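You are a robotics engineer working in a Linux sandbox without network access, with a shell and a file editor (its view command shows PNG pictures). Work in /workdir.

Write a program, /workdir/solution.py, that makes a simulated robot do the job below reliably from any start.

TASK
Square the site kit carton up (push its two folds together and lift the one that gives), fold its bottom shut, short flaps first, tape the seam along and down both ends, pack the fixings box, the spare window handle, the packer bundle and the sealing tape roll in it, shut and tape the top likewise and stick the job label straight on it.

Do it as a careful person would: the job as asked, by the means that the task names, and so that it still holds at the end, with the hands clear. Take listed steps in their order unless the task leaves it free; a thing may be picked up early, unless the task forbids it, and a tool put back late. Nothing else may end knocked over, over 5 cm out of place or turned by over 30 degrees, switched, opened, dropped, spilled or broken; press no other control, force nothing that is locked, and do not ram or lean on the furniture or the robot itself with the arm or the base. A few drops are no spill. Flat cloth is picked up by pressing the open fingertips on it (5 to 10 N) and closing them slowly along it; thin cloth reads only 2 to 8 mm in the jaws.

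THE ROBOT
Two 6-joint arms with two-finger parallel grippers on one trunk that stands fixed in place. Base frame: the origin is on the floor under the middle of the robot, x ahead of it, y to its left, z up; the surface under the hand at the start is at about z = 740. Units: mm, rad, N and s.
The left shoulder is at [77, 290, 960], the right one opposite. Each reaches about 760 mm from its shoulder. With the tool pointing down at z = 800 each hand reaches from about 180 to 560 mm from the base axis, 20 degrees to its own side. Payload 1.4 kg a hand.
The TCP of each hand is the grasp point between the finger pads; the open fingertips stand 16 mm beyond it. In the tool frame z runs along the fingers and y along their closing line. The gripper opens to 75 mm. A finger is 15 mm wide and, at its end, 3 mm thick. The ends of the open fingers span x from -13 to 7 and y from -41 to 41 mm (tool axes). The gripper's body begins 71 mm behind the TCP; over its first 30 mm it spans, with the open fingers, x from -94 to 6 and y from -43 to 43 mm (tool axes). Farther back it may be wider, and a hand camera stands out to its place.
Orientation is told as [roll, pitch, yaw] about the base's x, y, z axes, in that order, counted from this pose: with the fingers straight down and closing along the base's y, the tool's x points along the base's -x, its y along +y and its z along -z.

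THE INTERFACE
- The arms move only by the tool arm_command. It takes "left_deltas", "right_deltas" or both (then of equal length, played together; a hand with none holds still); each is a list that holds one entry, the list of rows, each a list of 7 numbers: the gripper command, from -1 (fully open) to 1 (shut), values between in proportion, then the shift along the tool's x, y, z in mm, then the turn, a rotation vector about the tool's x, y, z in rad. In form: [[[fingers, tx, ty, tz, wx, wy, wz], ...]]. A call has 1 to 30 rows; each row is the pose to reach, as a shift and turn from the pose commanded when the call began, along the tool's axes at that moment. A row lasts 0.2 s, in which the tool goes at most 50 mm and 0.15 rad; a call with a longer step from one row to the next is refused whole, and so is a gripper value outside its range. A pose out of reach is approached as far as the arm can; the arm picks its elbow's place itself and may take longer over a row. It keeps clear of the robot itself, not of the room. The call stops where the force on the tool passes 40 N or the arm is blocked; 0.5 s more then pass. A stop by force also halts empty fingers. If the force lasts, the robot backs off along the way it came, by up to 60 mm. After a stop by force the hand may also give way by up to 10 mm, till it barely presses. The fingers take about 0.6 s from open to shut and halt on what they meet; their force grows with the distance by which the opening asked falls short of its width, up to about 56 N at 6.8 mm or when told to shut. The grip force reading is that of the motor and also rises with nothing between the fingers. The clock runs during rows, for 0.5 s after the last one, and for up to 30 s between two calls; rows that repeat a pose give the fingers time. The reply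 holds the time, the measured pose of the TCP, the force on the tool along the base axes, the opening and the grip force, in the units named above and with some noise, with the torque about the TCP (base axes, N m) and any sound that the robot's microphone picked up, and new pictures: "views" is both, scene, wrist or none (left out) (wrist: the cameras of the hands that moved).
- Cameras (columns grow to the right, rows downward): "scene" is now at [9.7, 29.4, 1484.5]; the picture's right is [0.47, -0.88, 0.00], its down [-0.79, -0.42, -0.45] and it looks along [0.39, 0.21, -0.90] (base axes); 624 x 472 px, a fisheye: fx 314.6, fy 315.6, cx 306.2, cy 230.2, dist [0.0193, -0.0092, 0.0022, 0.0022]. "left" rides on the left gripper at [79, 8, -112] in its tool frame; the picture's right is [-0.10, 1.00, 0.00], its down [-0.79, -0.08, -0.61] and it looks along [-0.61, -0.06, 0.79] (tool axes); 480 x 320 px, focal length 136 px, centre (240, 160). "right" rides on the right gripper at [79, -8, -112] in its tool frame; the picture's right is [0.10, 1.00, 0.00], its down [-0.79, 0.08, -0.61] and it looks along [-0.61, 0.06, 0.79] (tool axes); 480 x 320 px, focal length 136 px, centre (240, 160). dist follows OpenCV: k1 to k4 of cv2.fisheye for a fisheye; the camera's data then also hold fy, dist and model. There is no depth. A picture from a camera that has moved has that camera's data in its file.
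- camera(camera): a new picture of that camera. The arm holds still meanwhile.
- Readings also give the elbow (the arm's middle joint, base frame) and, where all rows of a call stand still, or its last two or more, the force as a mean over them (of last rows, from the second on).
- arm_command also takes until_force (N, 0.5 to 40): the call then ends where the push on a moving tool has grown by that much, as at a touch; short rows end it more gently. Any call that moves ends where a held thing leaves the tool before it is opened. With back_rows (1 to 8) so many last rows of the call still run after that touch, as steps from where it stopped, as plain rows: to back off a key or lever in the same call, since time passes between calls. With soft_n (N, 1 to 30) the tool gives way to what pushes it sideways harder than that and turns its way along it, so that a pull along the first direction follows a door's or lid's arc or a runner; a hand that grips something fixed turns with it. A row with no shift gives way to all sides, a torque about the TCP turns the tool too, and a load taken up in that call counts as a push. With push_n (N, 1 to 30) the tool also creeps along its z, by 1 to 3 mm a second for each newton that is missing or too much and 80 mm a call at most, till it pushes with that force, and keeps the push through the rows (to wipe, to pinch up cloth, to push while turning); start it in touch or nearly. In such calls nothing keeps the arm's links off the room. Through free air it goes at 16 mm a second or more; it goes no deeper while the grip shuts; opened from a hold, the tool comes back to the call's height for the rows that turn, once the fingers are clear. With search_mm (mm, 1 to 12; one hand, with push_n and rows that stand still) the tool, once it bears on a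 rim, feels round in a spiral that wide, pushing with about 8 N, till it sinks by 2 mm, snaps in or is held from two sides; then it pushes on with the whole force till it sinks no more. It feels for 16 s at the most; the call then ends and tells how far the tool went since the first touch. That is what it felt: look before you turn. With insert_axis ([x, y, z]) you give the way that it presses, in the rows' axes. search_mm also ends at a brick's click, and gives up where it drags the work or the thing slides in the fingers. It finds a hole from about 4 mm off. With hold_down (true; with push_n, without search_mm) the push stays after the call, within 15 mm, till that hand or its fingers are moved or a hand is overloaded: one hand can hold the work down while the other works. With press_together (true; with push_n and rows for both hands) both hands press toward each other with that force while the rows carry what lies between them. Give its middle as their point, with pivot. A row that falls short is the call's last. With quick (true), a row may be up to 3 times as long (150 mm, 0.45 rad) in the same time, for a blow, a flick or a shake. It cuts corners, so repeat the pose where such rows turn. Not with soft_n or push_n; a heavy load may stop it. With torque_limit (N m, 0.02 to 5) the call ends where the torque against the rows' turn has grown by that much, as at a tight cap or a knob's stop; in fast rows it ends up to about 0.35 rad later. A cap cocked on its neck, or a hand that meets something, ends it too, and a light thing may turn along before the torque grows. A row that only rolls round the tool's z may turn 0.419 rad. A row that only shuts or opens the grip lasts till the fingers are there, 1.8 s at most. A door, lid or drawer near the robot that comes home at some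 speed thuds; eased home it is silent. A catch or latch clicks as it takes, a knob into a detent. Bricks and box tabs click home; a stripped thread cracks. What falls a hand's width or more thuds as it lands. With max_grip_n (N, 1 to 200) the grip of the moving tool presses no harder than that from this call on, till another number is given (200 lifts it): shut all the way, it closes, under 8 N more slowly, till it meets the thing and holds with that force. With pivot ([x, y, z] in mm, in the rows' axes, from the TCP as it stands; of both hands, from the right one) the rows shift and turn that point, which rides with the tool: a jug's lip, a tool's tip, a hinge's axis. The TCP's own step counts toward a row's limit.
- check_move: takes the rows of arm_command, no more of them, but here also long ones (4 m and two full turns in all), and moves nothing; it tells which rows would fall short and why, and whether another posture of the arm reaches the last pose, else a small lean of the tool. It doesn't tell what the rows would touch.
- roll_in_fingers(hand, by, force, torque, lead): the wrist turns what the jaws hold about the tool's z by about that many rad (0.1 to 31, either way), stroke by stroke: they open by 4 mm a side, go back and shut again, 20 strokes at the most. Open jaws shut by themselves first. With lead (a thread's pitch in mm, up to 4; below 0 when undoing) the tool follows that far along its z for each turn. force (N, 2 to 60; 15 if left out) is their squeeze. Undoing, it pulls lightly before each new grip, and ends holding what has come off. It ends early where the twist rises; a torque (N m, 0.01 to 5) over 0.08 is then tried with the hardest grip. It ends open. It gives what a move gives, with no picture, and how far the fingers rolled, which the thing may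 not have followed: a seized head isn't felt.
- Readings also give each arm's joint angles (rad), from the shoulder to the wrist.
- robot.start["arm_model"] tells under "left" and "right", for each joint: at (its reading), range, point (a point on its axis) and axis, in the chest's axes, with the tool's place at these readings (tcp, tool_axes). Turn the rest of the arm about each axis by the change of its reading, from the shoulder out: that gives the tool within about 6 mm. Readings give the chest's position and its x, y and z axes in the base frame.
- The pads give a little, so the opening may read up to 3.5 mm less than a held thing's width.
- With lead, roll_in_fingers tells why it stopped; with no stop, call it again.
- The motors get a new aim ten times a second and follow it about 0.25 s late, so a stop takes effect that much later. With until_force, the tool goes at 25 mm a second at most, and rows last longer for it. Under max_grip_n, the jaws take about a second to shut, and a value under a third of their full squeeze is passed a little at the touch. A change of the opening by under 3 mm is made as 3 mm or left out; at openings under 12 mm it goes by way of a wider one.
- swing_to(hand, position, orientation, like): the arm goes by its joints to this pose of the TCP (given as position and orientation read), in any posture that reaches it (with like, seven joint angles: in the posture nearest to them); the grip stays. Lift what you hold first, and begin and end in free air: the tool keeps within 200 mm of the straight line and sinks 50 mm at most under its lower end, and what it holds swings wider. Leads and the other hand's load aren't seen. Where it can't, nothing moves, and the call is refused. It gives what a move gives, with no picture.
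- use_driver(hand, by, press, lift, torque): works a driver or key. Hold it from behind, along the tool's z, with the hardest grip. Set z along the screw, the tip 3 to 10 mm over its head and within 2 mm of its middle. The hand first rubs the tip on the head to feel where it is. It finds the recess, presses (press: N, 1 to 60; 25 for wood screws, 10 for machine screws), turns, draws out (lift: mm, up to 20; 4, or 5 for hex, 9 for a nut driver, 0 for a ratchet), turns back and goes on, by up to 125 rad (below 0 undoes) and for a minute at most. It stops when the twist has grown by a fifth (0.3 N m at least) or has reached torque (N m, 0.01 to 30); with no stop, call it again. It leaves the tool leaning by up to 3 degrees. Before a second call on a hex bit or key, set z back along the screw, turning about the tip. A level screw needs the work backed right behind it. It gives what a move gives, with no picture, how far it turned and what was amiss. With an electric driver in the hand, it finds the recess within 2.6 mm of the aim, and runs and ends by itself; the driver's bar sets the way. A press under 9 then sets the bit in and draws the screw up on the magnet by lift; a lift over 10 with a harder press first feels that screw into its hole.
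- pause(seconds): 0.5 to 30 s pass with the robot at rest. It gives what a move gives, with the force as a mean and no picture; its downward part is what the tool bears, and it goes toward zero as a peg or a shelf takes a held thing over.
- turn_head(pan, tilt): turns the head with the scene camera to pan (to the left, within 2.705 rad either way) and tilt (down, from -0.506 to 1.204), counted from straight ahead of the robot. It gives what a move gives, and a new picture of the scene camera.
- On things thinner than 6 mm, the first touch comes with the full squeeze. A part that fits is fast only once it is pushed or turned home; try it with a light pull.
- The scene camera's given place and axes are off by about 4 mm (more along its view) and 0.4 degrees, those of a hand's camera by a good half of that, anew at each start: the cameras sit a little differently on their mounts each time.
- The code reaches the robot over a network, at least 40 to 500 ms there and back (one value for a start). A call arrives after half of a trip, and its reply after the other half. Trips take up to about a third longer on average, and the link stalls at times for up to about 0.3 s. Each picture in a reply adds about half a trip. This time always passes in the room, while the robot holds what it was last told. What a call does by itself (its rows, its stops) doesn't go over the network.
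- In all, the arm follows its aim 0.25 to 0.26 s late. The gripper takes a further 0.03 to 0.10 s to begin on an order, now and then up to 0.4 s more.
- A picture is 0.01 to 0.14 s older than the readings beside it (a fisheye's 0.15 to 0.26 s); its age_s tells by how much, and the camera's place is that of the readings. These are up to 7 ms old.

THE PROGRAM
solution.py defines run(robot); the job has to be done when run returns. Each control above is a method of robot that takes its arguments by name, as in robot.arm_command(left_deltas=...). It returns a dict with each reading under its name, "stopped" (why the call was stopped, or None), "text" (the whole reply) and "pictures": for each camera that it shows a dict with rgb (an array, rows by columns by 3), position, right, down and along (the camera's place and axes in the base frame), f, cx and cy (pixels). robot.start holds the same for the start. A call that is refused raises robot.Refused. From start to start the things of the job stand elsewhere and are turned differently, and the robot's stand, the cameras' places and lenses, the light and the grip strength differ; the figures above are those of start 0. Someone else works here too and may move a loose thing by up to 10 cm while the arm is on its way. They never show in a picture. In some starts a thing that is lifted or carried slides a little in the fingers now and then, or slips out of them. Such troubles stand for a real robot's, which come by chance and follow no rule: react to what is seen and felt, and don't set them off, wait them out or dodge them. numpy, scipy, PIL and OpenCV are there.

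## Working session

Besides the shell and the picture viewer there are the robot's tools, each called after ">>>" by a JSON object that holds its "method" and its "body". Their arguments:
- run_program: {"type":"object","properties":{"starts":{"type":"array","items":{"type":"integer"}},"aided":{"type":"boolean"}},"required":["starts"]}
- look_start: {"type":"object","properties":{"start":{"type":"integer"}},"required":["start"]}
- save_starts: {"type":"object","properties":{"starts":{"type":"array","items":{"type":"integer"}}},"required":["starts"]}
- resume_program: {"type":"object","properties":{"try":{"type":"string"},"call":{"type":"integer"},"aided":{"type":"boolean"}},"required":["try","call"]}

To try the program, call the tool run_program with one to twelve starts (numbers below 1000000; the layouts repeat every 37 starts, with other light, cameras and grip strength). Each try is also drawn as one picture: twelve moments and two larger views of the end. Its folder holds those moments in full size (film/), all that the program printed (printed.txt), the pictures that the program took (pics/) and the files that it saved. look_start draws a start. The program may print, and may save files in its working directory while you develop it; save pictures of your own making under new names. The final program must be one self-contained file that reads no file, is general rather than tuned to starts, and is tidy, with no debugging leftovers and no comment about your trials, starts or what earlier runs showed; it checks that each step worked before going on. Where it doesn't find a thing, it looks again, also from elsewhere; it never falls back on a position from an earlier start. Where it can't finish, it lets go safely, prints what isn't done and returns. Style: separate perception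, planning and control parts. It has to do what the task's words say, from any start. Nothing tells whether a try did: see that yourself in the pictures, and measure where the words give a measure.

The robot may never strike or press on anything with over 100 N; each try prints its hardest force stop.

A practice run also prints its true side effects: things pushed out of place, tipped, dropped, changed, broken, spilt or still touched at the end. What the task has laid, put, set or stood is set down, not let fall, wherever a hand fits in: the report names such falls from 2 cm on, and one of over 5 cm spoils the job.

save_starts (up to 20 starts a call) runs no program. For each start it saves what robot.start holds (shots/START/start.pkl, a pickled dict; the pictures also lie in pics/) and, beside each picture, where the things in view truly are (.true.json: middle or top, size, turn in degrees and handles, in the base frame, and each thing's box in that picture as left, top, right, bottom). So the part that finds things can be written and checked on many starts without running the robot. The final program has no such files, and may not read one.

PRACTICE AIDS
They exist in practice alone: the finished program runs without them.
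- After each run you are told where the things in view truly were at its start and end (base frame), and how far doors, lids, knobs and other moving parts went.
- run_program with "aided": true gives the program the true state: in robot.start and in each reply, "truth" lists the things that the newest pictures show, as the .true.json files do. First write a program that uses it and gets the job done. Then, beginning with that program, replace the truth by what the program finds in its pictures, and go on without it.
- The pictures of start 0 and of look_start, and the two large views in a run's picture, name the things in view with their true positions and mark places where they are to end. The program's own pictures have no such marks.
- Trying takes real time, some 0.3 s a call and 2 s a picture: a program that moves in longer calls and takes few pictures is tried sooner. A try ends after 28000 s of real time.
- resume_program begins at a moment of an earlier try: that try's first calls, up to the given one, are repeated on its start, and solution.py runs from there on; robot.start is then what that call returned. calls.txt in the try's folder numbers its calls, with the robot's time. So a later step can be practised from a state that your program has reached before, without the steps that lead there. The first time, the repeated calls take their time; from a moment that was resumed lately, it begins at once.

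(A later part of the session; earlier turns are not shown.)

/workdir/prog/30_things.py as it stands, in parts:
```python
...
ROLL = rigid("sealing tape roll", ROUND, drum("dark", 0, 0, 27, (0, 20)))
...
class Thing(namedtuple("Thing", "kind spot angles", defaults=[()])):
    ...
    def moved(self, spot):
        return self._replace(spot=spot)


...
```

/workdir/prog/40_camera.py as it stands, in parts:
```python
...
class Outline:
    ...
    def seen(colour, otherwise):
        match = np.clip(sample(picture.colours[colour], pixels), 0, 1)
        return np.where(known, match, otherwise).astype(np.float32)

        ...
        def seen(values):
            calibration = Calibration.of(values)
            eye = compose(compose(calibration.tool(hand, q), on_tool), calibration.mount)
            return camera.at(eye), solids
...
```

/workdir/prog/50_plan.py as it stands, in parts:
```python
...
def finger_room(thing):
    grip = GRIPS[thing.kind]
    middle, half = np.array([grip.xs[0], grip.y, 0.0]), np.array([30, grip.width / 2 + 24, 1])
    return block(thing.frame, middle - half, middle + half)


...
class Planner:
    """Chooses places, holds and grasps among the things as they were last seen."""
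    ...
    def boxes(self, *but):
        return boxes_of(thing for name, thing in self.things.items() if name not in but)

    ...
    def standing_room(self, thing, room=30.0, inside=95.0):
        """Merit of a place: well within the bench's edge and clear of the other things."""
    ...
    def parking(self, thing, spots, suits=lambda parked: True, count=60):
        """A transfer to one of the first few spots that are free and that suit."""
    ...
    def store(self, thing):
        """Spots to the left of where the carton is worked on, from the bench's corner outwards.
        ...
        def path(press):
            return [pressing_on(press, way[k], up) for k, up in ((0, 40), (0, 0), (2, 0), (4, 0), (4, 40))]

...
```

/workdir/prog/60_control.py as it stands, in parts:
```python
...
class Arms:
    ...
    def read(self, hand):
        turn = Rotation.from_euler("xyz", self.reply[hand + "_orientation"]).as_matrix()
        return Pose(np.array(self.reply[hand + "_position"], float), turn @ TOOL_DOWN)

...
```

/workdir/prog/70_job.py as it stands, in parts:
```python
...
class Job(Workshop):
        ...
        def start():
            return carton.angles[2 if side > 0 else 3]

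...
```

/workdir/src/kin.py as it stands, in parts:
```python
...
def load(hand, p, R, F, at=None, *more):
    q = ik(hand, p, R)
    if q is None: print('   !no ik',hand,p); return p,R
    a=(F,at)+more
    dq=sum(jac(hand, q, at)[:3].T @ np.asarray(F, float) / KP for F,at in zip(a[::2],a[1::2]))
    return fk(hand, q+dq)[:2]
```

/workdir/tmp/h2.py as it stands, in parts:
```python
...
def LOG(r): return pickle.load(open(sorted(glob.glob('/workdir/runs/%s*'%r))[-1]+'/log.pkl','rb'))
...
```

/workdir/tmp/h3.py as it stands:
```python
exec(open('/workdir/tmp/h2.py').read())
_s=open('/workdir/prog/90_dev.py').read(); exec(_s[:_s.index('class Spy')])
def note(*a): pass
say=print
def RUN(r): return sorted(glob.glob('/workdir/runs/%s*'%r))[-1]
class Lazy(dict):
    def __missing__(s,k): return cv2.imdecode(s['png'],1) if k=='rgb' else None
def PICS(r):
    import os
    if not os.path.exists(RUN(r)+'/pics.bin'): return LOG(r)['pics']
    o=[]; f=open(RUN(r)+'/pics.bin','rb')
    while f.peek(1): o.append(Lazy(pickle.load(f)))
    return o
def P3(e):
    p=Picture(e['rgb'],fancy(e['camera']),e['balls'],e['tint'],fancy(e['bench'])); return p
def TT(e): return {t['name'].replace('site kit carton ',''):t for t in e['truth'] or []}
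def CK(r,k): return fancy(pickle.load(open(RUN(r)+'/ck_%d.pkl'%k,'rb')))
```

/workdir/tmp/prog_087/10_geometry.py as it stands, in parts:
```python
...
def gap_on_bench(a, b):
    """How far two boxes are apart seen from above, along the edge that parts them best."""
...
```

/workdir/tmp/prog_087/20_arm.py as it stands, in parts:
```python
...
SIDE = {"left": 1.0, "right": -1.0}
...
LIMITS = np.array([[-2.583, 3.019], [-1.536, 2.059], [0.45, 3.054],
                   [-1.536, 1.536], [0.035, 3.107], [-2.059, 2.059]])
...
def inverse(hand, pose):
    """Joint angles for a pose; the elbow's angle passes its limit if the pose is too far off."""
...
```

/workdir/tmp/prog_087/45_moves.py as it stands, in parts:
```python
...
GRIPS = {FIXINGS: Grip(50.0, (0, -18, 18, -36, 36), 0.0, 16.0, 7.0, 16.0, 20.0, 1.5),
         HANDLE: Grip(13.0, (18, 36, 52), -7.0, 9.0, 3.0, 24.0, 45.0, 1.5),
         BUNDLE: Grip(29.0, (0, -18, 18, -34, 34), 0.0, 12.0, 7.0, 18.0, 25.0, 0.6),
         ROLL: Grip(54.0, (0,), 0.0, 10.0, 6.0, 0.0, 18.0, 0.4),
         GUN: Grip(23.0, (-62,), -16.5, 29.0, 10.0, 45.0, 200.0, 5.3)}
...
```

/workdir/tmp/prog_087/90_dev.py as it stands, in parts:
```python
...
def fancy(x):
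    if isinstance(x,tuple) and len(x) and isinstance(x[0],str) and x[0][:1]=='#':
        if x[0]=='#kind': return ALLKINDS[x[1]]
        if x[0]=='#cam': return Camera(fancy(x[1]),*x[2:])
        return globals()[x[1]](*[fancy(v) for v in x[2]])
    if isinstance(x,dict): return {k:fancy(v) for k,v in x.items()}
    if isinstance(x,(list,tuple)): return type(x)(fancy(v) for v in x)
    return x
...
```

View /workdir/tmp/m.png

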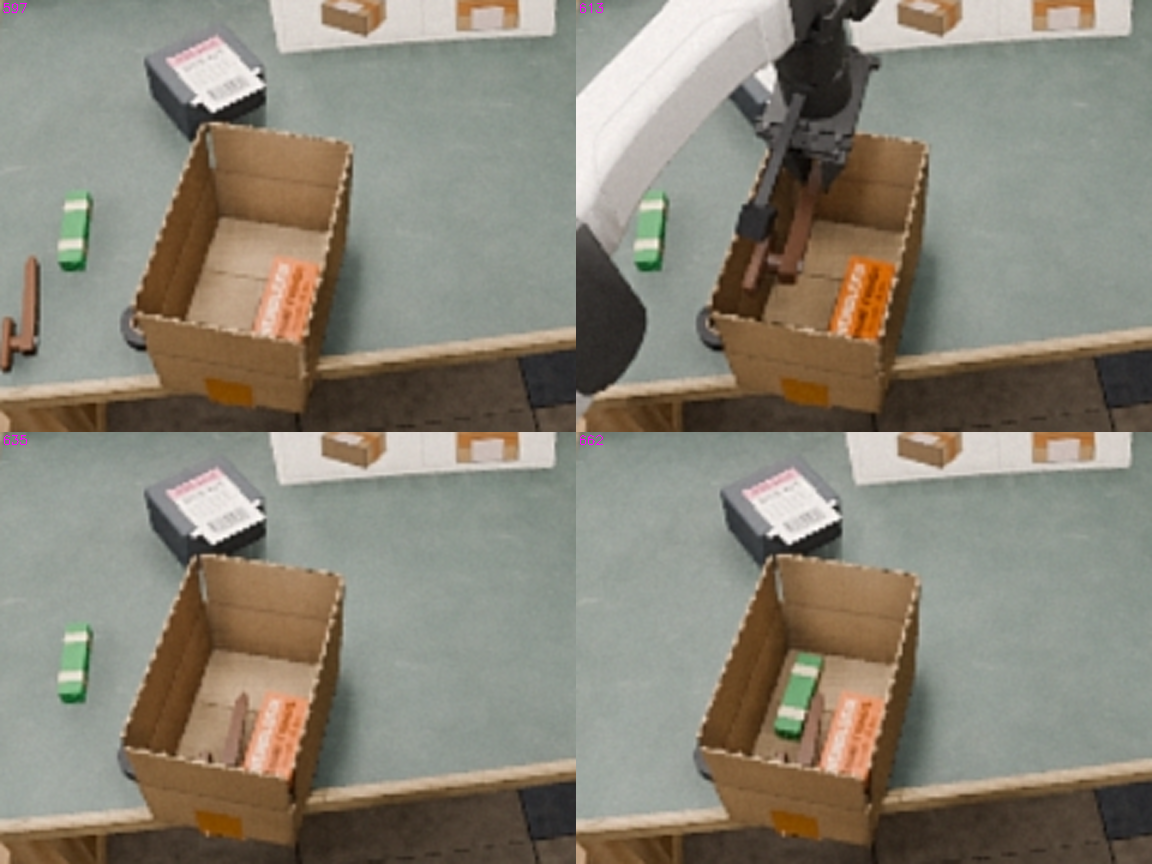

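```bash
cd /workdir && sed -n 250,372p prog/50_plan.py
```

```text
class Planner:
    """Chooses places, holds and grasps among the things as they were last seen."""

    def __init__(self, bench, things, shunned=()):
        self.bench, self.things, self.shunned = bench, things, shunned
        self.front, self.left = bench.spot.x - BENCH_DEPTH / 2, bench.spot.y + BENCH_WIDTH / 2

    def boxes(self, *but):
        return boxes_of(thing for name, thing in self.things.items() if name not in but)

    def obstacles(self, *but):
        """What the arms must keep clear of. The label comes off at a touch, so it counts as larger."""
        label = self.things[FEEDER.name].boxes()[-1]
        return self.boxes(*but) + [label._replace(half=label.half + 8)]

    def around(self, *but):
        return self.obstacles(*but) + bench_top(8)

    def grid(self, xs, ys, yaws, first):
        spots = [Spot(*spot) for spot in itertools.product(xs, ys, yaws)]
        return sorted(spots, key=lambda spot: apart(spot, first) + 2 * abs(spot.yaw - first.yaw))

    def standing_room(self, thing, room=30.0, inside=95.0):
        """Merit of a place: well within the bench's edge and clear of the other things."""
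        own = thing.boxes()
        gaps = [gap_on_bench(a, b) for a in own for b in self.boxes(thing.kind.name)
                if apart(a.centre, b.centre) < math.hypot(*a.half[:2]) + math.hypot(*b.half[:2]) + 2 * room]
        if thing.kind in CONTENTS:
            footing = 1 - overhang(self.bench, np.vstack([corners(box) for box in own])).max() / 10
        else:
            footing = ramp(-overhang(self.bench, np.mean([box.centre for box in own], axis=0)), 40, inside)
        return min(footing, min(gaps, default=2 * room) / room)

    def free_to_slide(self, thing, spot):
        way = [thing.moved(between(thing.spot, spot, share)) for share in np.linspace(0, 1, 5)]
        start, *later = (self.standing_room(step, 10) for step in way)
        return min(later) >= min(start, 0.5) - 0.1

    def transfer(self, thing, targets, options, walls=None, hands=tuple(SIDE)):
        """How to take a thing, with one of some grasps, to one of some frames."""
        def placing(target):
            yield merit(grip_paths(hand, target, grasp, OVER_FLAPS - target.p[2] if walls else 45), there, narrow, 7)
            if is_slid(thing.kind, grasp):
                way = [pose_of(between(thing.spot, spot_of(target), share)) for share in np.linspace(0, 1, 9)]
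                yield merit({hand: [Aim(compose(frame, grasp)) for frame in way]}, around, narrow, 7)
                yield math.inf if self.free_to_slide(thing, spot_of(target)) else 0.0

        around = self.around(thing.kind.name)
        there = walls + self.around(thing.kind.name, "carton") if walls else around
        best, narrow = Choice(0.0, None), hand_balls(GRIPS[thing.kind].width + 6)
        for grasp, hand in itertools.product(options, hands):
            wide = hand_balls(jaws_for(thing.kind, grasp) - 2)
            pick = choose(alike(thing), lambda turned: [
                merit(grip_paths(hand, turned.frame, grasp, HOVER), around, wide, 8)])
            if pick.merit > best.merit:
                place = choose(targets, placing)
                if min(pick.merit, place.merit) > best.merit:
                    best = Choice(min(pick.merit, place.merit),
                                  Transfer(hand, pick.option, grasp, place.option))
            if best.merit >= 0.85:
                break
        return best

    def parking(self, thing, spots, suits=lambda parked: True, count=60):
        """A transfer to one of the first few spots that are free and that suit."""
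        def free(parked):
            return (self.standing_room(parked, 14) >= 1 and all(
                gap_on_bench(finger_room(a), box) > 0 for other in others
                for a, b in ((parked, other), (other, parked)) if a.kind in GRIPS for box in b.boxes()))

        others = [other for other in self.things.values() if other.kind is not thing.kind]
        frames = (parked.frame for parked in map(thing.moved, spots) if free(parked) and suits(parked))
        return self.transfer(thing, list(itertools.islice(frames, count)), grasps(thing.kind, True))

    def facing_left_arm(self, xs, ys, turn=0.0):
        return [Spot(x, y, bearing((x, y, 0) - shoulder("left")) / 2 + turn) for y in ys for x in xs]

    def store(self, thing):
        """Spots to the left of where the carton is worked on, from the bench's corner outwards.
        The roll, which might roll off, is rather kept away from the edges."""
        def order(spot):
            near_edge = max(overhang(self.bench, pose_of(spot).p) + 75, 0)
            return 0.6 * spot.x - spot.y + 4 * near_edge * (thing.kind is ROLL)

        spots = self.facing_left_arm(range(int(self.front) + 30, 590, 14),
                                     range(min(int(self.left) - 16, 400), 150, -7))
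        return sorted((spot for spot in spots if not self.in_the_way(thing.moved(spot), 6)), key=order)

    def in_the_way(self, thing, margin=0.0):
        nearest = min(solid.points[:, 1].min() for solid in thing.solids())
        return nearest < np.clip(self.left - 190, 130, 215) + margin

    def askew(self, thing):
        """How far the handle is turned from the only way round that it can be packed."""
        wanted, = self.facing_left_arm(thing.spot[:1], thing.spot[1:2])
        return wrap(thing.spot.yaw - wanted.yaw) if thing.kind is HANDLE else 0.0

    def clearing(self):
        """The next transfer or drag that makes room for the work, or None if there is none."""
        def away(thing):
            return apart(thing.spot, shoulder("left"))

        def ways():
            for thing in strays:
                yield self.parking(thing, self.store(thing), count=120)
            for thing in (thing for thing in strays if away(thing) > 500 or abs(self.askew(thing)) > 85):
                spots = self.facing_left_arm(range(int(self.front) + 30, 480, 20), range(140, -41, -20),
                                             np.clip(self.askew(thing), -70, 70))
                yield self.parking(thing, spots, count=150)
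                for aside in (40, 20, 0, -20, 60, -40) if away(thing) > 450 else ():
                    yield self.drag(thing, Spot(thing.spot.x - 110, thing.spot.y + aside, thing.spot.yaw))

        items = [self.things[kind.name] for kind in CONTENTS]
        strays = [thing for thing in items
                  if self.in_the_way(thing) or away(thing) > 570 or abs(self.askew(thing)) > 65]
        return first_good(ways(), 0.5).option

    def into_carton(self, thing):
        carton = self.things["carton"]
        return self.transfer(thing, berths(carton, thing.kind), grasps(thing.kind), open_walls(carton), ("left",))

    def packing(self, kind):
        """The transfer of a thing into the carton, or else to where it can be taken better."""
```

```bash
cd /workdir && grep -v find runs/088_start492/notes.txt | grep -E "look|TROUBLE|==|shift|roll" | sed -E "s/.*^//; s/\('leaf'[^)]*\), //; s/\('labe'[^)]*\), //; s/\('tape'[^)]*\)//; s/\.0//g; s/[][(),']//g" | awk -F'[# ]' '$2<=570' | cut -c1-150; sed -n 413,470p prog/50_plan.py
```

```text
#30 look cart 509 -261 -66  fixi 583 -15 -55 wind 538 181 95 pack 411 -23 63 seal 411 122 -0
#55 look cart 509 -261 -66  wind 539 190 94 pack 412 -23 63 seal 411 122 -0 fixi 426 341 3
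#77 look cart 509 -261 -65  pack 411 -23 63 seal 411 122 -0 fixi 507 340 3 wind 443 268 -3
#100 look cart 509 -261 -65  seal 411 122 -0 fixi 507 340 3 wind 444 268 -3 pack 549 207 -4
#100 == 1 make room cpu 2.85 clock 211.20
#101 look cart 509 -261 -66  seal 411 122 -0 fixi 507 340 3 wind 444 268 -3 pack 549 207 -3
#119 look cart 484 -234 -79  seal 411 122 -0 fixi 507 340 3 wind 444 268 -3 pack 549 207 -3
#136 look cart 480 -228 -82  seal 411 122 -0 fixi 507 340 3 wind 444 268 -3 pack 549 207 -3
#153 look cart 479 -226 -83  seal 411 122 -0 fixi 507 340 3 wind 444 268 -3 pack 549 207 -3
#170 look cart 479 -225 -84  seal 411 122 -0 fixi 507 340 3 wind 444 268 -3 pack 549 207 -3
#188 look cart 489 -238 -89  seal 411 122 -0 fixi 507 340 3 wind 444 268 -3 pack 549 207 -3
#206 look cart 492 -197 -89  seal 411 122 -0 fixi 507 340 3 wind 444 268 -3 pack 549 207 -3
#206 == 2 square the carton up cpu 8.89 clock 569.50
#207 look cart 492 -198 -88  seal 411 122 -0 fixi 507 340 3 wind 444 268 -3 pack 549 207 -3
#207 shift 2.24 429 -60 -80 16 False
#229 look cart 433 -63 -80  seal 411 122 -0 fixi 507 340 3 wind 444 268 -3 pack 549 207 -3
#229 == 3 turn its bottom up cpu 2.17 clock 636.30
#230 look cart 433 -63 -80  seal 411 122 -0 fixi 507 340 3 wind 444 268 -3 pack 549 207 -3
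#256 == 4 fold the bottom short flaps cpu 0.80 clock 710.60
#259 look cart 435 -63 -79  seal 411 122 -0 fixi 507 340 3 wind 444 268 -3 pack 549 207 -3
#260 look cart 435 -64 -79  seal 411 122 -0 fixi 507 340 3 wind 444 268 -3 pack 549 207 -3
#260 shift 2.20  414 -120  -19 0 False
#278 look cart 406 -121 -19  seal 411 122 -0 fixi 507 340 3 wind 444 268 -3 pack 549 207 -3
#295 look cart 400 -127 -19  seal 411 122 -0 fixi 507 340 3 wind 444 268 -3 pack 549 207 -3
#312 look cart 399 -129 -18  seal 411 122 -0 fixi 507 340 3 wind 444 268 -3 pack 549 207 -3
#331 == 5 fold the bottom long flaps cpu 10.55 clock 9130
#334 look cart 397 -135 -15  seal 411 122 -0 fixi 507 340 3 wind 444 268 -3 pack 549 207 -3
#336 look cart 396 -135 -15  seal 411 122 -0 fixi 507 340 3 wind 444 268 -3 pack 549 207 -3
#355 look cart 396 -134 -15  seal 411 122 -0 fixi 507 340 3 wind 444 268 -3 pack 549 207 -3
#356 look cart 396 -134 -15  seal 411 122 -0 fixi 507 340 3 wind 444 268 -3 pack 549 207 -3
#356 shift 0.34  414 -120  -19 0 {left: 65 right: 65}
#369 look cart 414 -126 -18  seal 411 122 -0 fixi 507 340 3 wind 444 268 -3 pack 549 207 -3
#518 look cart 426 -130 -14 seal 411 122 -0 fixi 507 340 3 wind 444 268 -3 pack 549 207 -3 
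#519 == 6 tape the bottom cpu 11.53 clock 1282.90
#520 look cart 427 -131 -14 seal 411 122 -0 fixi 507 340 3 wind 444 268 -3 pack 549 207 -3 
#520 shift 1.16  459 -100  -12 0 {left: 65 right: 65}
#533 look cart 459 -105 -12 seal 411 122 -0 fixi 507 340 3 wind 444 268 -3 pack 549 207 -3 
#533 shift 16 489 -60 -12 60 {left: 15 right: 45}
#544 look cart 484 -65 -12 seal 411 122 -0 fixi 507 340 3 wind 444 268 -3 pack 549 207 -3 
#544 shift 1.16 459 -60 -20 60 {left: 15 right: 45}
#555 look cart 457 -62 -19 seal 411 122 -0 fixi 507 340 3 wind 444 268 -3 pack 549 207 -3 
#555 == 7 turn it upright cpu 2.57 clock 14070
#556 look cart 458 -62 -19 seal 411 122 -0 fixi 507 340 3 wind 444 268 -3 pack 549 207 -3 
#556 shift 04 414   0 -20 0 {left: 65 right: 65}
#568 look cart 422 -4 -19 seal 411 122 -0 fixi 507 340 3 wind 444 268 -3 pack 549 207 -3 
#569 look cart 422 -4 -20 seal 411 122 -0 fixi 507 340 3 wind 444 268 -3 pack 549 207 -3 
    SPY.step=name; t0=time.process_time; job.attemptstepTRIES; note== %d %s%knamecputime.process_time-t0clockjob.arms.replyclock

    def spot_for(self, thing, merits, spots):
        """Where the thing is now if that will do, else the first of the spots that suits well,
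        even if the thing lands a little off it."""
        def arriving(spot):
            there = thing.moved(spot)
            yield from merits(there)
            if thing.kind is UPRIGHT:
                yield 1.3 * fit_hold(carrying(there, spot), self.around("carton")).merit

        def robust(spot):
            yield from arriving(spot)
            for off in ((7, 7, 3), (7, -7, -3), (-7, 0, 0)):
                yield from (value / 0.6 for value in arriving(Spot(*np.add(spot, off))))

        def shunned(spot):
            return any(near(spot, other, 25, 8) for other in self.shunned)

        here = choose([thing], merits).merit
        here = min(here, 0.3) if shunned(thing.spot) else here
        if here >= 0.6:
            return thing.spot
        spots = list(itertools.filterfalse(shunned, spots))
        best = choose(spots, robust)
        if best.merit < 0.3:
            best = choose(spots, arriving)
        if here > 0 and (best.merit < 1.6 * here or near(best.option, thing.spot, 14, 5)):
            return thing.spot
        return best.option_or("no place suits the " + thing.kind.name)

    def carton_spots(self, yaws, first):
        xs = range(max(345, int(self.front) + 60), 520, 15)[:8]
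        return self.grid(xs, range(-160, 161, 20), yaws, first)

    def squaring_spot(self, lying):
        """Where the carton can be squared, if it isn't yet, and then stood up, or a stop on the way there."""
        def reach(there):
            if not is_square(there):
                ends = np.array([point(there.frame, *FLAT_FOLDS[hand] - 25 * SIDE[hand] * X) for hand in SIDE])
                yield -overhang(self.bench, ends).max() / 10
                yield merit(squaring_paths(there), boxes, room=15)
            yield fit_flap_hold(squared(there), ASLANT, boxes).merit * (1 + 2 * is_square(there))

        def merits(there):
            tube = squared(there)
            yield self.standing_room(there._replace(angles=(125.0,)), 10)
            yield self.passage(tube, FlapHold(tube, ACROSS._replace(x=xs[0]), 1, 0, 0, True))
            yield from reach(there)

        def in_one_drag(there):
            yield from merits(there)
            if there is not lying:
                yield self.drag(lying, there.spot).merit

        def by_way_of(stop):
            yield self.drag(lying, stop).merit
            yield max(self.drag(lying.moved(stop), goal).merit, 0.1 * (not near(stop, lying.spot, 40, 15)))
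```

```bash
cd /workdir && cat tmp/sq2.py | head -20; grep -v find runs/088_start492/notes.txt | awk -F'[# ]' '$2>=30 && $2<=100' | grep -v follow | cut -c1-200; cat > tmp/a.py <<'E'
exec(open('/workdir/tmp/h3.py').read())
j=CK('088_start492',1)['job']; p=Planner(j['bench'],j['things']); print(p.front,p.left)
roll=j['things'][ROLL.name]
S=p.store(roll); print(len(S))
others=[o for o in p.things.values() if o.kind is not ROLL]
for room in (14,8,4):
  ok=[s for s in S if p.standing_room(roll.moved(s),room)>=1]
  ok2=[s for s in ok if all(gap_on_bench(finger_room(a), box) > 0 for other in others for a, b in ((roll.moved(s), other), (other, roll.moved(s))) if a.kind in GRIPS for box in b.boxes())]
  print(room,len(ok),len(ok2),ok2[:5])
print(p.parking(roll,S,count=120).merit)
E
python3 tmp/a.py
```

```text
exec(open('/workdir/tmp/h3.py').read())
def state(r,k=2):
    ck=CK(r,k); j=ck['job']; return Planner(j['bench'],dict(j['things']))
def show(P,c,xs,ys,yaws):
    boxes=P.obstacles('carton'); x0=max(355,int(P.front)+55)
    for yaw in yaws:
      for x in xs:
        o=''
        for y in ys:
            t=c.moved(Spot(x,y,yaw)); tube=Thing(LYING,Spot(*point(t.frame,-42,0,0)[:2],yaw),(90.,))
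            m=[merit(squaring_paths(t),boxes,room=15),P.standing_room(t._replace(angles=(125.,)),10),P.passage(tube,FlapHold(tube,ACROSS._replace(x=x0),1,0,0)),fit_flap_hold(tube,ASLANT,boxes).merit]
            m.append(P.drag(c,t.spot).merit)
            o+=' | %d '%y+' '.join('%4.1f'%np.clip(v,-9,9) for v in m)
        print(yaw,x,o)
if __name__=='__main__':
  for r,s in (('378',(378,-227,-69)),('401',(355,-74,-69)),('398',(384,-194,-102))):
    P=state('083_start'+r,1); c=P.things['carton'].moved(Spot(*s)); P.things['carton']=c
    print(r,'front %.0f'%P.front,np.round(P.things['label feeder'].spot),np.round(P.things['tape gun'].spot),'squaring/room/passage/hold/drag')
    show(P,c,(355,380),(-150,-190,-225,-260),(-70,-85,-100))
#30 look [('leaf', [927.0, -273.0, 6.0]), ('cart', [509.0, -261.0, -66.0]), ('tape', [598.0, -583.0, 34.0]), ('labe', [724.0, 22.0, 28.0]), ('fixi', [583.0, -15.0, -55.0]), ('wind', [538.0, 181.0, 95.
#34 confirm fixings box left [ 2.2 -3.4  0.1] 1.00 79
#42 grip fixings box 49.90 [-24.6  21.8  -7.6]
#51 set 49.30 [-10.2   1.9  -6. ]
#55 look [('leaf', [927.0, -273.0, 6.0]), ('cart', [509.0, -261.0, -66.0]), ('tape', [598.0, -582.0, 34.0]), ('labe', [725.0, 22.0, 28.0]), ('wind', [539.0, 190.0, 94.0]), ('pack', [412.0, -23.0, 63.0
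#58 confirm window handle left [ 1.9 -3.1 -0.6] 0.87 108
#65 grip window handle 15.50 [ 1.2 -0.7 -0.8]
#73 set 15.50 [0.2 0.1 2.6]
#77 look [('leaf', [927.0, -273.0, 6.0]), ('cart', [509.0, -261.0, -65.0]), ('tape', [598.0, -582.0, 34.0]), ('labe', [724.0, 22.0, 28.0]), ('pack', [411.0, -23.0, 63.0]), ('seal', [411.0, 122.0, -0.0
#80 confirm packer bundle left [ 2.4  1.4 -0.3] 0.85 60
#87 grip packer bundle 28.20 [-1.4  1.6 -4.9]
#96 set 28.20 [-2.2  1.1  0.6]
#100 look [('leaf', [927.0, -273.0, 6.0]), ('cart', [509.0, -261.0, -65.0]), ('tape', [598.0, -582.0, 34.0]), ('labe', [724.0, 22.0, 28.0]), ('seal', [411.0, 122.0, -0.0]), ('fixi', [507.0, 340.0, 3.0
#100 == 1 make room cpu 2.85 clock 211.20
354.76331575240306 371.8117480233868
315
14 6 0 []
8 19 0 []
4 27 0 []
0.0
```

```bash
cd /workdir && cat prog/20_arm.py; sed -n 1,100p prog/50_plan.py
```

```text
# --------------------------------------------------------------------------------------
# Model of the robot
# --------------------------------------------------------------------------------------

SIDE = {"left": 1.0, "right": -1.0}
OTHER = {"left": "right", "right": "left"}
LIMITS = np.array([[-2.583, 3.019], [-1.536, 2.059], [0.45, 3.054],
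                   [-1.536, 1.536], [0.035, 3.107], [-2.059, 2.059]])
STIFFNESS = np.array([80.0, 80.0, 80.0, 10.0, 10.0, 10.0])  # N m per rad
UPPER_ARM, FOREARM, ELBOW_OFFSET, WRIST_LINK = 264.0, 245.0, 60.0, 74.0
WRIST_TO_TCP = np.array([44.0, 0.0, 166.3])
FINGERTIP = np.array([-3.0, 0.0, 16.0])
WIDE_OPEN = 75.0
FRICTION = np.array([10.0, 22.0, 20.0, 18.0, 14.0, 10.0])  # the joints' dead bands, in mrad


def shoulder(hand):
    return np.array([60.0, 300.0 * SIDE[hand], 960.0])


def inverse(hand, pose):
    """Joint angles for a pose; the elbow's angle passes its limit if the pose is too far off."""
    x, z = pose.R[:, 0], pose.R[:, 2]
    wrist = pose.p - pose.R @ WRIST_TO_TCP - shoulder(hand)
    swing = math.atan2(wrist[1], wrist[0])
    out = np.array([math.cos(swing), math.sin(swing), 0.0])
    aside = math.asin(max(-1.0, min(1.0, z[1] * out[0] - z[0] * out[1])))
    pitch = math.atan2(-z[2], z @ out)
    if pitch < -2:
        pitch += 2 * math.pi
    r = math.hypot(wrist[0], wrist[1]) - 20.0 - WRIST_LINK * math.cos(pitch)
    h = wrist[2] + WRIST_LINK * math.sin(pitch)
    a, b = UPPER_ARM, math.hypot(FOREARM, ELBOW_OFFSET)
    d = min(max(math.hypot(r, h), 20.0), a + b - 0.01)
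    lift = math.atan2(r, h) - math.acos((a * a + d * d - b * b) / (2 * a * d))
    elbow = (math.pi - math.acos((a * a + b * b - d * d) / (2 * a * b))
             + math.atan2(ELBOW_OFFSET, FOREARM))
    flex = pitch - (lift + elbow - math.pi / 2)
    elbow -= max(0.0, math.hypot(r, h) - d) / 200
    unrolled = -math.sin(pitch) * out - math.cos(pitch) * UP
    roll = math.atan2(cross(unrolled, x) @ z, unrolled @ x)
    s = SIDE[hand]
    return np.array([-s * swing, lift, elbow, flex, math.pi / 2 + s * aside, -s * roll])


def chain(hand, q):
    """The tool's pose, and a point on and the direction of each joint's axis."""
    s = SIDE[hand]
    out = np.array([math.cos(q[0]), -s * math.sin(q[0]), 0.0])
    across = np.array([-out[1], out[0], 0.0])

    def way(pitch):
        return math.cos(pitch) * out - math.sin(pitch) * UP

    fore = q[1] + q[2] - math.pi / 2
    pitch, aside, roll = fore + q[3], s * (q[4] - math.pi / 2), -s * q[5]
    root = shoulder(hand) + 20.0 * out
    elbow = root + UPPER_ARM * way(q[1] - math.pi / 2)
    flexor = elbow + FOREARM * way(fore) + ELBOW_OFFSET * way(fore - math.pi / 2)
    wrist = flexor + WRIST_LINK * way(pitch)
    z = math.cos(aside) * way(pitch) + math.sin(aside) * across
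    unrolled = way(pitch + math.pi / 2)
    x = math.cos(roll) * unrolled + math.sin(roll) * cross(z, unrolled)
    R = np.array([x, cross(z, x), z]).T
    points = np.array([shoulder(hand), root, elbow, flexor, wrist, wrist])
    axes = np.array([-s * UP, across, across, across, -s * unrolled, -s * z])
    return Pose(wrist + R @ WRIST_TO_TCP, R), points, axes


def resting(hand):
    return Pose(np.array([130.0, 570.0 * SIDE[hand], 1010.0]), about_z(75 * SIDE[hand]) @ TOOL_DOWN)


def forward(hand, q):
    return chain(hand, q)[0]


def joint_margin(q):
    return float(np.minimum(q - LIMITS[:, 0], LIMITS[:, 1] - q).min())


def within_limits(q):
    return np.clip(q, LIMITS[:, 0] + 0.015, LIMITS[:, 1] - 0.015)


def reachable(hand, pose):
    """The pose itself, or a near one that keeps inside the joints' limits."""
    q = inverse(hand, pose)
    return pose if joint_margin(q) > 0.01 else forward(hand, within_limits(q))


def give(hand, q, at):
    """How far each joint gives way, per newton along each axis, when the tool pushes at a point."""
    _, points, axes = chain(hand, q)
    return np.cross(axes, at - points) / 1000 / STIFFNESS[:, None]


class Calibration(namedtuple("Calibration", "joints shift mount")):
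    """What has to be added to an arm's joint readings, to its place and to its camera's pose."""

    SPREAD = np.array([0.03] * 6 + [6.0, 5.0, 3.0] + [2.0] * 3 + [0.004] * 3)

    @classmethod
    def of(cls, values):
        return cls(values[:6], values[6:9], Pose(values[9:12], rotation(values[12:])))

    def tool(self, hand, q):
        p, R = forward(hand, q + self.joints)
        return Pose(p + self.shift, R)

    def readings(self, hand, pose):
        return inverse(hand, Pose(pose.p - self.shift, pose.R)) - self.joints


FINGER_BALLS = np.array([(-3, 1, 11, 5), (-8, 2, 4, 6), (1, 2, 2, 5), (-13, 3, -8, 9), (-2, 3, -9, 8),
                         (-22, 5, -22, 12), (-6, 5, -23, 11), (-42, 8, -38, 15), (-10, 8, -42, 15),
                         (-70, 8, -56, 14)], float)
PALM_BALLS = np.array([(x, y, -80, 22) for x in (-16, -44, -72) for y in (-21, 21)]
                      + [(-44, 0, z, 31) for z in (-115, -140, -165)]
                      + [(x, 0, -113 - x / 12, 7) for x in range(0, 70, 11)] + [(90, 0, -120, 16)],
                      float)


def hand_balls(opening):
    finger = FINGER_BALLS + [0, opening / 2, 0, 0]
    return np.vstack([finger, finger * [1, -1, 1, 1], PALM_BALLS])


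def carried_by(pose, balls):
    return np.hstack([pose.p + balls[:, :3] @ pose.R.T, balls[:, 3:]])


def arm_balls(hand, q, on_tool):
    """Balls that fill the arm, after those that ride on its tool."""
    pose, (_, root, elbow, flexor, wrist, _), axes = chain(hand, q)
    back, link = SIDE[hand] * axes[4], unit(wrist - flexor)
    offset = cross(unit(flexor - elbow), axes[1])
    balls = [(*wrist + back * d - link * e, r)
             for d, e, r in ((35, 0, 32), (60, 0, 31), (60, 35, 28), (35, 60, 30), (0, 74, 40))]
    balls += [(*elbow + (flexor - elbow) * t + offset * 30 * (1 - t), r)
              for t, r in zip(np.linspace(0, 0.85, 7), (58, 52, 42, 36, 34, 34, 34))]
    balls += [(*root + (elbow - root) * t, r)
              for t, r in zip(np.linspace(0.2, 0.85, 5), (45, 42, 42, 45, 52))]
    return np.vstack([carried_by(pose, on_tool), balls])


BASE = Pose(np.zeros(3), np.eye(3))
TRUNK = [block(BASE, (-80, -420, 860), (160, 420, 895)),
         block(BASE, (-80, -50, 890), (5, 50, 1550)),
         *(block(BASE, (-80, 245 * s, 790), (178, 420 * s, 900)) for s in SIDE.values())]


def gap_to_body(hand, balls):
    """Of an arm's balls from the trunk, and of its hand and wrist from its own shoulder."""
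    joint = np.array([[*shoulder(hand) + 18 * X, 68.0]])
    return min(gap_to_boxes(balls[:-10], TRUNK), gap_between_balls(balls[:-12], joint))
# --------------------------------------------------------------------------------------
# Planning: free ways, places and grasps
# --------------------------------------------------------------------------------------

def boxes_of(things):
    return [box for thing in things for box in thing.boxes()]


def bench_top(leeway=0.0):
    return [block(BASE, (190, -1200, TABLE - 200), (1200, 1200, TABLE - leeway))]


def clearance(hand, q, on_tool, boxes, other_arm=None):
    balls = arm_balls(hand, q, on_tool)
    gaps = [gap_to_boxes(balls, boxes), gap_to_body(hand, balls)]
    if other_arm is not None:
        gaps.append(gap_between_balls(balls, other_arm))
    return min(gaps)


def route(hand, start, goal, on_tool, boxes, other_arm, margin):
    """Joint angles to pass through on a free way from start to goal, or None."""
    def room(q):
        return clearance(hand, q, on_tool, boxes, other_arm)

    ends = [(q, room(q) - 3) for q in (start, goal)]

    def free(a, b):
        count = int(np.abs(b - a).max() / 0.05) + 2
        for t in sorted(np.linspace(0, 1, count), key=lambda t: abs(t - 0.5)):
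            q = a + (b - a) * t
            if room(q) < min(margin, *(gap + 40 * np.abs(q - end).max() for end, gap in ends)):
                return False
        return True

    def drawn_back(q, up, back):
        p, R = forward(hand, q)
        return np.clip(inverse(hand, Pose(p + up * UP - back * R[:, 2], R)), *(LIMITS + (0.05, -0.05)).T)

    if free(start, goal):
        return [goal]
    trees = [[[end]] for end in (start, goal)]
    for tree, end in zip(trees, (start, goal)):
        for up, back in ((50, 0), (0, 50), (120, 0), (60, 80), (200, 40)):
            if free(end, drawn_back(end, up, back)):
                tree.append([end, drawn_back(end, up, back)])
    for out, home in itertools.product(*trees):
        if free(out[-1], home[-1]):
            return out[1:] + home[::-1]
    chance = np.random.default_rng(0)
    for n in range(500):
        grown, other = trees[n % 2], trees[1 - n % 2]
        q = start + (goal - start) * chance.random() + chance.normal(size=6) * (0.25 + n / 800)
        way = min(grown, key=lambda way: np.linalg.norm(way[-1] - q))
        if joint_margin(q) > 0.05 and free(way[-1], q):
            grown.append(way + [q])
            for back in sorted(other, key=lambda way: np.linalg.norm(way[-1] - q))[:3]:
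                if free(q, back[-1]):
                    out, home = (grown[-1], back) if n % 2 == 0 else (back, grown[-1])
                    return out[1:] + home[::-1]
    return None


def viewpoints(hand):
    """Poses above the bench, in postures like those of the work, for calibrating a hand."""
    s = SIDE[hand]
    return [Pose(np.array([x, y * s, z]), about_z(yaw * s) @ about_y(-pitch) @ about_x(-lean * s)
                 @ TOOL_DOWN @ about_z(roll * s))
            for x, y, z, yaw, pitch, lean, roll in ((370, 330, 930, -70, 0, 0, 0),
                                                    (330, 150, 940, -10, -10, 0, 0),
                                                    (420, 60, 930, 10, 10, 45, -15),
                                                    (500, 130, 920, -20, 40, 0, -80),
                                                    (470, 200, 920, -10, 35, 0, 85))]


SHUT_HAND = hand_balls(0.0)


def merit(paths, boxes=(), on_tool=SHUT_HAND, room=25.0):
    """1 or more if the hands can follow their paths with ease, 0 or less if they can't."""
    postures, ease = [], math.inf
    for hand, path in paths.items():
        for aim in path:
            postures.append((hand, inverse(hand, aim.pose)))
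            ease = min(ease, joint_margin(postures[-1][1]) / 0.15)
            if ease <= 0:
                return ease
    return min(ease, *(clearance(hand, q, on_tool, boxes) / room for hand, q in postures))


def choose(options, merits, enough=1.0):
    """The first option whose merits are all enough, else the one whose worst merit is best."""
    best = Choice(0.0, None)
    for option in options:
        worst = math.inf
        for value in merits(option):
            worst = min(worst, value)
            if worst <= best.merit:
                break
        if worst > best.merit:
```

```bash
cd /workdir && cat > tmp/a.py <<'E'
exec(open('/workdir/tmp/h3.py').read())
np.set_printoptions(precision=2,suppress=True,linewidth=200)
for r,a,b in (('088_start492',33,44),('088_start488',31,42)):
    A=CK(r,0)['A']; cal=A['calibration']['left']; print(r,cal)
    for c in LOG(r)['calls']:
        if a<=c['n']<=b and c['name']=='arm_command':
            x=c['reply']; told=fancy(c['told'])['left']
            print(c['n'],np.round(x['left_position']),'told',told.p.round(),'q',np.array(x['left_joint angles']),'qtold',inverse('left',told),np.round(x['left_force']),x['left_opening'])
E
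python3 tmp/a.py; grep -h "grip " runs/08[3-9]*/notes.txt | tr -d '[]' | awk '{a=$(NF-2);b=$(NF-1);c=$NF; d=sqrt(a*a+b*b); if (d>5|| c>5 || c<-6) print}'
```

```text
088_start492 Calibration(joints=array([ 0.  , -0.02,  0.03, -0.02, -0.  , -0.03]), shift=array([0.51, 8.65, 0.23]), mount=Pose(p=array([ 0.29,  0.91, -3.28]), R=array([[ 1., -0.,  0.],
       [ 0.,  1.,  0.],
       [-0., -0.,  1.]])))
33 [573.  -4. 829.] told [580.  16. 829.] q [ 0.5   1.25  0.    0.49  0.93  1.36 -0.37] qtold [ 0.47  1.25  0.49  0.94  1.35 -0.37] [-3.  1.  0.] 71.9
35 [565.  -2. 801.] told [571.  -6. 821.] q [ 0.51  1.29  0.    0.51  0.92  1.36 -0.37] qtold [ 0.51  1.28  0.46  0.93  1.35 -0.38] [ 0. -1.  1.] 71.9
36 [544.   9. 760.] told [562.  -3. 793.] q [ 0.51  1.4   0.    0.43  1.01  1.36 -0.37] qtold [ 0.51  1.33  0.46  0.94  1.35 -0.37] [ 3. -2.  4.] 71.9
37 [544.   9. 759.] told [527.  14. 740.] q [ 0.51  1.4   0.    0.43  1.01  1.36 -0.37] qtold [ 0.51  1.42  0.47  1.03  1.35 -0.37] [0. 1. 5.] 71.9
38 [544.   8. 759.] told [526.  12. 737.] q [ 0.51  1.4   0.    0.43  1.01  1.37 -0.37] qtold [ 0.52  1.42  0.46  1.02  1.35 -0.37] [-3.  4.  7.] 71.9
39 [544.   8. 758.] told [526.  11. 728.] q [ 0.51  1.4   0.    0.43  1.01  1.37 -0.37] qtold [ 0.52  1.44  0.47  1.01  1.36 -0.36] [-0.  2. 10.] 71.9
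40 [544.   8. 758.] told [525.   9. 722.] q [ 0.51  1.39  0.    0.45  0.99  1.37 -0.36] qtold [ 0.52  1.45  0.47  0.99  1.36 -0.36] [ 0.  0. 12.] 71.9
41 [544.   8. 758.] told [524.   8. 713.] q [ 0.51  1.39  0.    0.45  0.99  1.37 -0.36] qtold [ 0.52  1.47  0.46  0.97  1.36 -0.36] [ 0.  1. 11.] 71.9
42 [550.  11. 756.] told [524.   8. 713.] q [ 0.51  1.39  0.    0.46  0.97  1.4  -0.37] qtold [ 0.52  1.47  0.46  0.97  1.36 -0.36] [-1.  3. 10.] 49.9
43 [538.  17. 757.] told [524.   8. 713.] q [ 0.52  1.4   0.    0.43  1.05  1.42 -0.37] qtold [ 0.52  1.47  0.46  0.97  1.36 -0.36] [-0.  1.  4.] 49.3
44 [506.  34. 762.] told [498.  30. 733.] q [ 0.52  1.36  0.    0.48  1.18  1.42 -0.36] qtold [ 0.53  1.43  0.46  1.15  1.4  -0.35] [ 7. -3. -2.] 49.3
088_start488 Calibration(joints=array([-0.01, -0.02,  0.04, -0.04, -0.04, -0.  ]), shift=array([-0.71,  9.82,  1.32]), mount=Pose(p=array([ 2.35,  0.62, -6.36]), R=array([[ 1., -0.,  0.],
       [ 0.,  1.,  0.],
       [-0., -0.,  1.]])))
31 [ 128.  570. 1011.] told [ 130.  570. 1010.] q [-1.32  0.19  0.    1.49  1.45  1.57 -0.02] qtold [-1.32  0.2   1.48  1.46  1.57 -0.01] [-0. -0. -0.] 72.0
32 [528. 258. 890.] told [ 130.  570. 1010.] q [ 0.18  0.96  0.    0.79  1.42  1.59 -1.22] qtold [-1.32  0.2   1.48  1.46  1.57 -0.01] [-6.  1. -2.] 72.0
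33 [481.  24. 805.] told [533. 258. 887.] q [ 0.68  1.29  0.    0.47  1.49  1.6  -1.64] qtold [ 0.19  0.98  0.75  1.42  1.6  -1.23] [-4.  3. -0.] 72.0
35 [479.  25. 796.] told [480.  25. 798.] q [ 0.68  1.33  0.    0.44  1.51  1.61 -1.65] qtold [ 0.68  1.31  0.47  1.49  1.61 -1.64] [-1.  1.  2.] 71.9
36 [478.  26. 794.] told [476.  28. 781.] q [ 0.69  1.33  0.    0.46  1.5   1.62 -1.65] qtold [ 0.68  1.35  0.47  1.49  1.61 -1.66] [-2.  2. 10.] 71.9
37 [478.  26. 795.] told [462.  39. 755.] q [ 0.69  1.35  0.    0.42  1.52  1.62 -1.65] qtold [ 0.68  1.41  0.47  1.52  1.61 -1.66] [ 0. -1. 11.] 71.9
38 [479.  26. 794.] told [460.  39. 753.] q [ 0.69  1.39  0.    0.34  1.57  1.64 -1.65] qtold [ 0.68  1.41  0.46  1.52  1.61 -1.66] [ 1. -1. 15.] 71.8
39 [479.  25. 793.] told [457.  40. 743.] q [ 0.69  1.37  0.    0.38  1.54  1.64 -1.65] qtold [ 0.69  1.43  0.46  1.52  1.61 -1.66] [-3.  1. 18.] 71.6
40 [480.  26. 796.] told [457.  39. 726.] q [ 0.69  1.36  0.    0.4   1.54  1.66 -1.65] qtold [ 0.69  1.47  0.47  1.48  1.61 -1.66] [-2.  0.  5.] 72.0
41 [478.  26. 798.] told [468.  35. 773.] q [ 0.7   1.31  0.    0.49  1.49  1.67 -1.65] qtold [ 0.69  1.37  0.46  1.52  1.64 -1.65] [-1.  1.  2.] 72.0
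42 [276. 557. 978.] told [474.  29. 795.] q [-0.79  0.45  0.    1.29  1.45  1.63 -0.41] qtold [ 0.7   1.33  0.46  1.52  1.66 -1.64] [ 0. -0. -0.] 72.0
#307 grip tape gun 21.80 5.5 0.6 6. 
#81 grip window handle 16.00  6.2 -2.4  3.4
#109 grip packer bundle 28.30 -2.2  0.5 -6.2
#584 grip window handle 15.40 -39.8   0.1  -4.6
#304 grip tape gun 24.80  4.5 -2.8  9.9
#89 grip sealing tape roll 0.00 -2.6  0.5 -7.2
#88 grip packer bundle 31.30  5.2 -1.6  0.1
#303 grip tape gun 22.30  6.6 -2.9 12.5
#726 grip tape gun 21.90 -0.3  2.  -6.3
#88 grip packer bundle 30.70  5.1 -1.1  1.3
#304 grip tape gun 21.80  4.7 -1.1 12.1
#42 grip fixings box 49.90 -24.6  21.8  -7.6
#347 grip tape gun 21.70 -0.7  4.  -6.4
#296 grip tape gun 21.80 -32.9   5.8  -7.9
#327 grip tape gun 21.80  7.8  0.8 13.4
```

```bash
cd /workdir && cat > tmp/elb.py <<'E'
exec(open('/workdir/tmp/h3.py').read())
import os, collections
pat=sys.argv[1] if len(sys.argv)>1 else '08[478]_*'
tot=collections.defaultdict(list)
for d in sorted(glob.glob('/workdir/runs/'+pat)):
    r=os.path.basename(d); seen=collections.defaultdict(int)
    for c in LOG(r)['calls']:
        if c['name']!='arm_command' or not c['told']: continue
        for h in SIDE:
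            q=inverse(h,fancy(c['told'])[h])
            names=[s.split(':')[0] for s in c['stack']]
            names=[n for n in names if n not in ('play','move','settle','follow','go','fingers','attempt','run','<module>','_run_code','<genexpr>')]
            for j in range(6):
                if min(q[j]-LIMITS[j,0],LIMITS[j,1]-q[j])<0.02: seen[(h[0],j,'/'.join(names[:2]))]+=1
    for k,v in seen.items(): tot[k].append('%s:%d'%(r[-3:],v))
for k,v in sorted(tot.items()): print(k,' '.join(v))
E
python3 tmp/elb.py | cut -c1-260; python3 -c "
import pickle; s=pickle.load(open('/workdir/shots/0/start.pkl','rb')); m=s['arm_model']['left']; print([j['range'] for j in m['joints']] if isinstance(m,dict) and 'joints' in m else m)" | cut -c1-900
```

```text
('l', 2, 'back_off/withdraw') 488:3
('l', 2, 'grip/take') 488:20 492:8
('l', 2, 'lift/pick') 492:2
('l', 2, 'lower/set_down') 492:4
('l', 2, 'relax/withdraw') 463:1 488:3
('l', 2, 'travel/approach') 463:1
('l', 2, 'travel/pack') 463:2 490:1 492:1
('l', 2, 'travel/put') 492:1
('l', 2, 'travel/rest') 412:1 415:1 463:1 488:3 490:1 492:1
('l', 3, 'back_off/withdraw') 488:2
('l', 3, 'grip/take') 488:9
('l', 3, 'lower/set_down') 492:2
('l', 3, 'travel/pack') 463:1
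('l', 3, 'travel/rest') 412:1 438:1 449:1 452:1 488:3 492:1
('r', 0, 'relax/withdraw') 438:1
('r', 1, 'travel/put') 438:1
('r', 2, 'cut/run_the_gun_over') 438:3
('r', 2, 'grip/take') 494:7
('r', 2, 'lean/cut') 438:1
('r', 2, 'lift/pick') 494:2
('r', 2, 'push_folds_together/open_up') 492:1
('r', 2, 'relax/withdraw') 435:1 438:1
('r', 2, 'run_the_gun_over/tape') 435:1 438:1
('r', 2, 'travel/put') 426:1 494:1
('r', 2, 'travel/rest') 412:1 435:2 438:2
('r', 3, 'approach/crease') 419:4 456:4 458:4
('r', 3, 'approach/fold_long_flaps') 419:2 456:2 458:2
('r', 3, 'approach/fold_short_flaps') 419:2 456:1 458:1
('r', 3, 'approach/lay_label') 458:1
('r', 3, 'approach/shift') 419:3 456:4 458:3
('r', 3, 'approach/take') 419:8 456:8 458:5
('r', 3, 'approach/take_label') 419:1 456:1 458:1
('r', 3, 'crease/crease') 419:18 456:18 458:18
('r', 3, 'grip/take') 419:28 456:29
('r', 3, 'lay_label') 458:9 503:2
('r', 3, 'lift/pick') 419:8 456:8
('r', 3, 'lower/set_down') 419:24 456:24
('r', 3, 'move_by_the_flap/shift') 419:13 456:13 458:14
('r', 3, 'peel_label/take_label') 458:6
('r', 3, 'pinch_flap/crease') 419:3 456:3 458:3
('r', 3, 'pinch_flap/move_by_the_flap') 419:2 456:2 458:2
('r', 3, 'press_label/press_label_on') 419:14 456:14
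('r', 3, 'press_label_on') 419:7 456:7
('r', 3, 'reach_flap/crease') 419:16 456:17 458:16
('r', 3, 'reach_flap/move_by_the_flap') 419:12 456:12 458:12
('r', 3, 'relax/withdraw') 438:1 458:1
('r', 3, 'set_down/pack') 419:8 456:8
('r', 3, 'travel/approach') 419:44 456:48 458:38
('r', 3, 'travel/pack') 419:6 456:6
('r', 3, 'travel/put') 426:1
('r', 3, 'travel/rest') 419:19 426:1 456:20 458:10
('r', 4, 'travel/put') 438:1
{'at': [0.51348, 0.2227, 0.0, 1.56521, 1.33937, 1.58301, 0.50981], 'range': [[-2.58309, 3.01942], [-1.53589, 2.05949], [0.0, 0.0], [0.03491, 3.05433], [-1.53589, 1.53589], [0.03491, 3.10669], [-2.05949, 2.05949]], 'point': [[60.0, 300.0, -40.9], [77.4, 290.2, 0.0], [77.4, 290.2, 0.0], [128.2, 261.5, 257.5], [347.9, 137.7, 263.3], [383.2, 117.8, 189.8], [349.5, 137.3, 154.0]], 'axis': [[0.0, 0.0, -1.0], [0.4912, 0.8711, 0.0], [0.0, 0.0, 0.0], [0.4912, 0.8711, 0.0], [0.4912, 0.8711, 0.0], [0.871, -0.4911, 0.0143], [-0.0184, -0.0036, 0.9998]], 'slides': [False, False, False, False, False, False, False], 'tcp': [307.9, 137.9, 22.2], 'tool_axes': [[-0.9998, 0.0036, -0.0184], [0.0035, 1.0, 0.0036], [0.0184, 0.0036, -0.9998]]}
```

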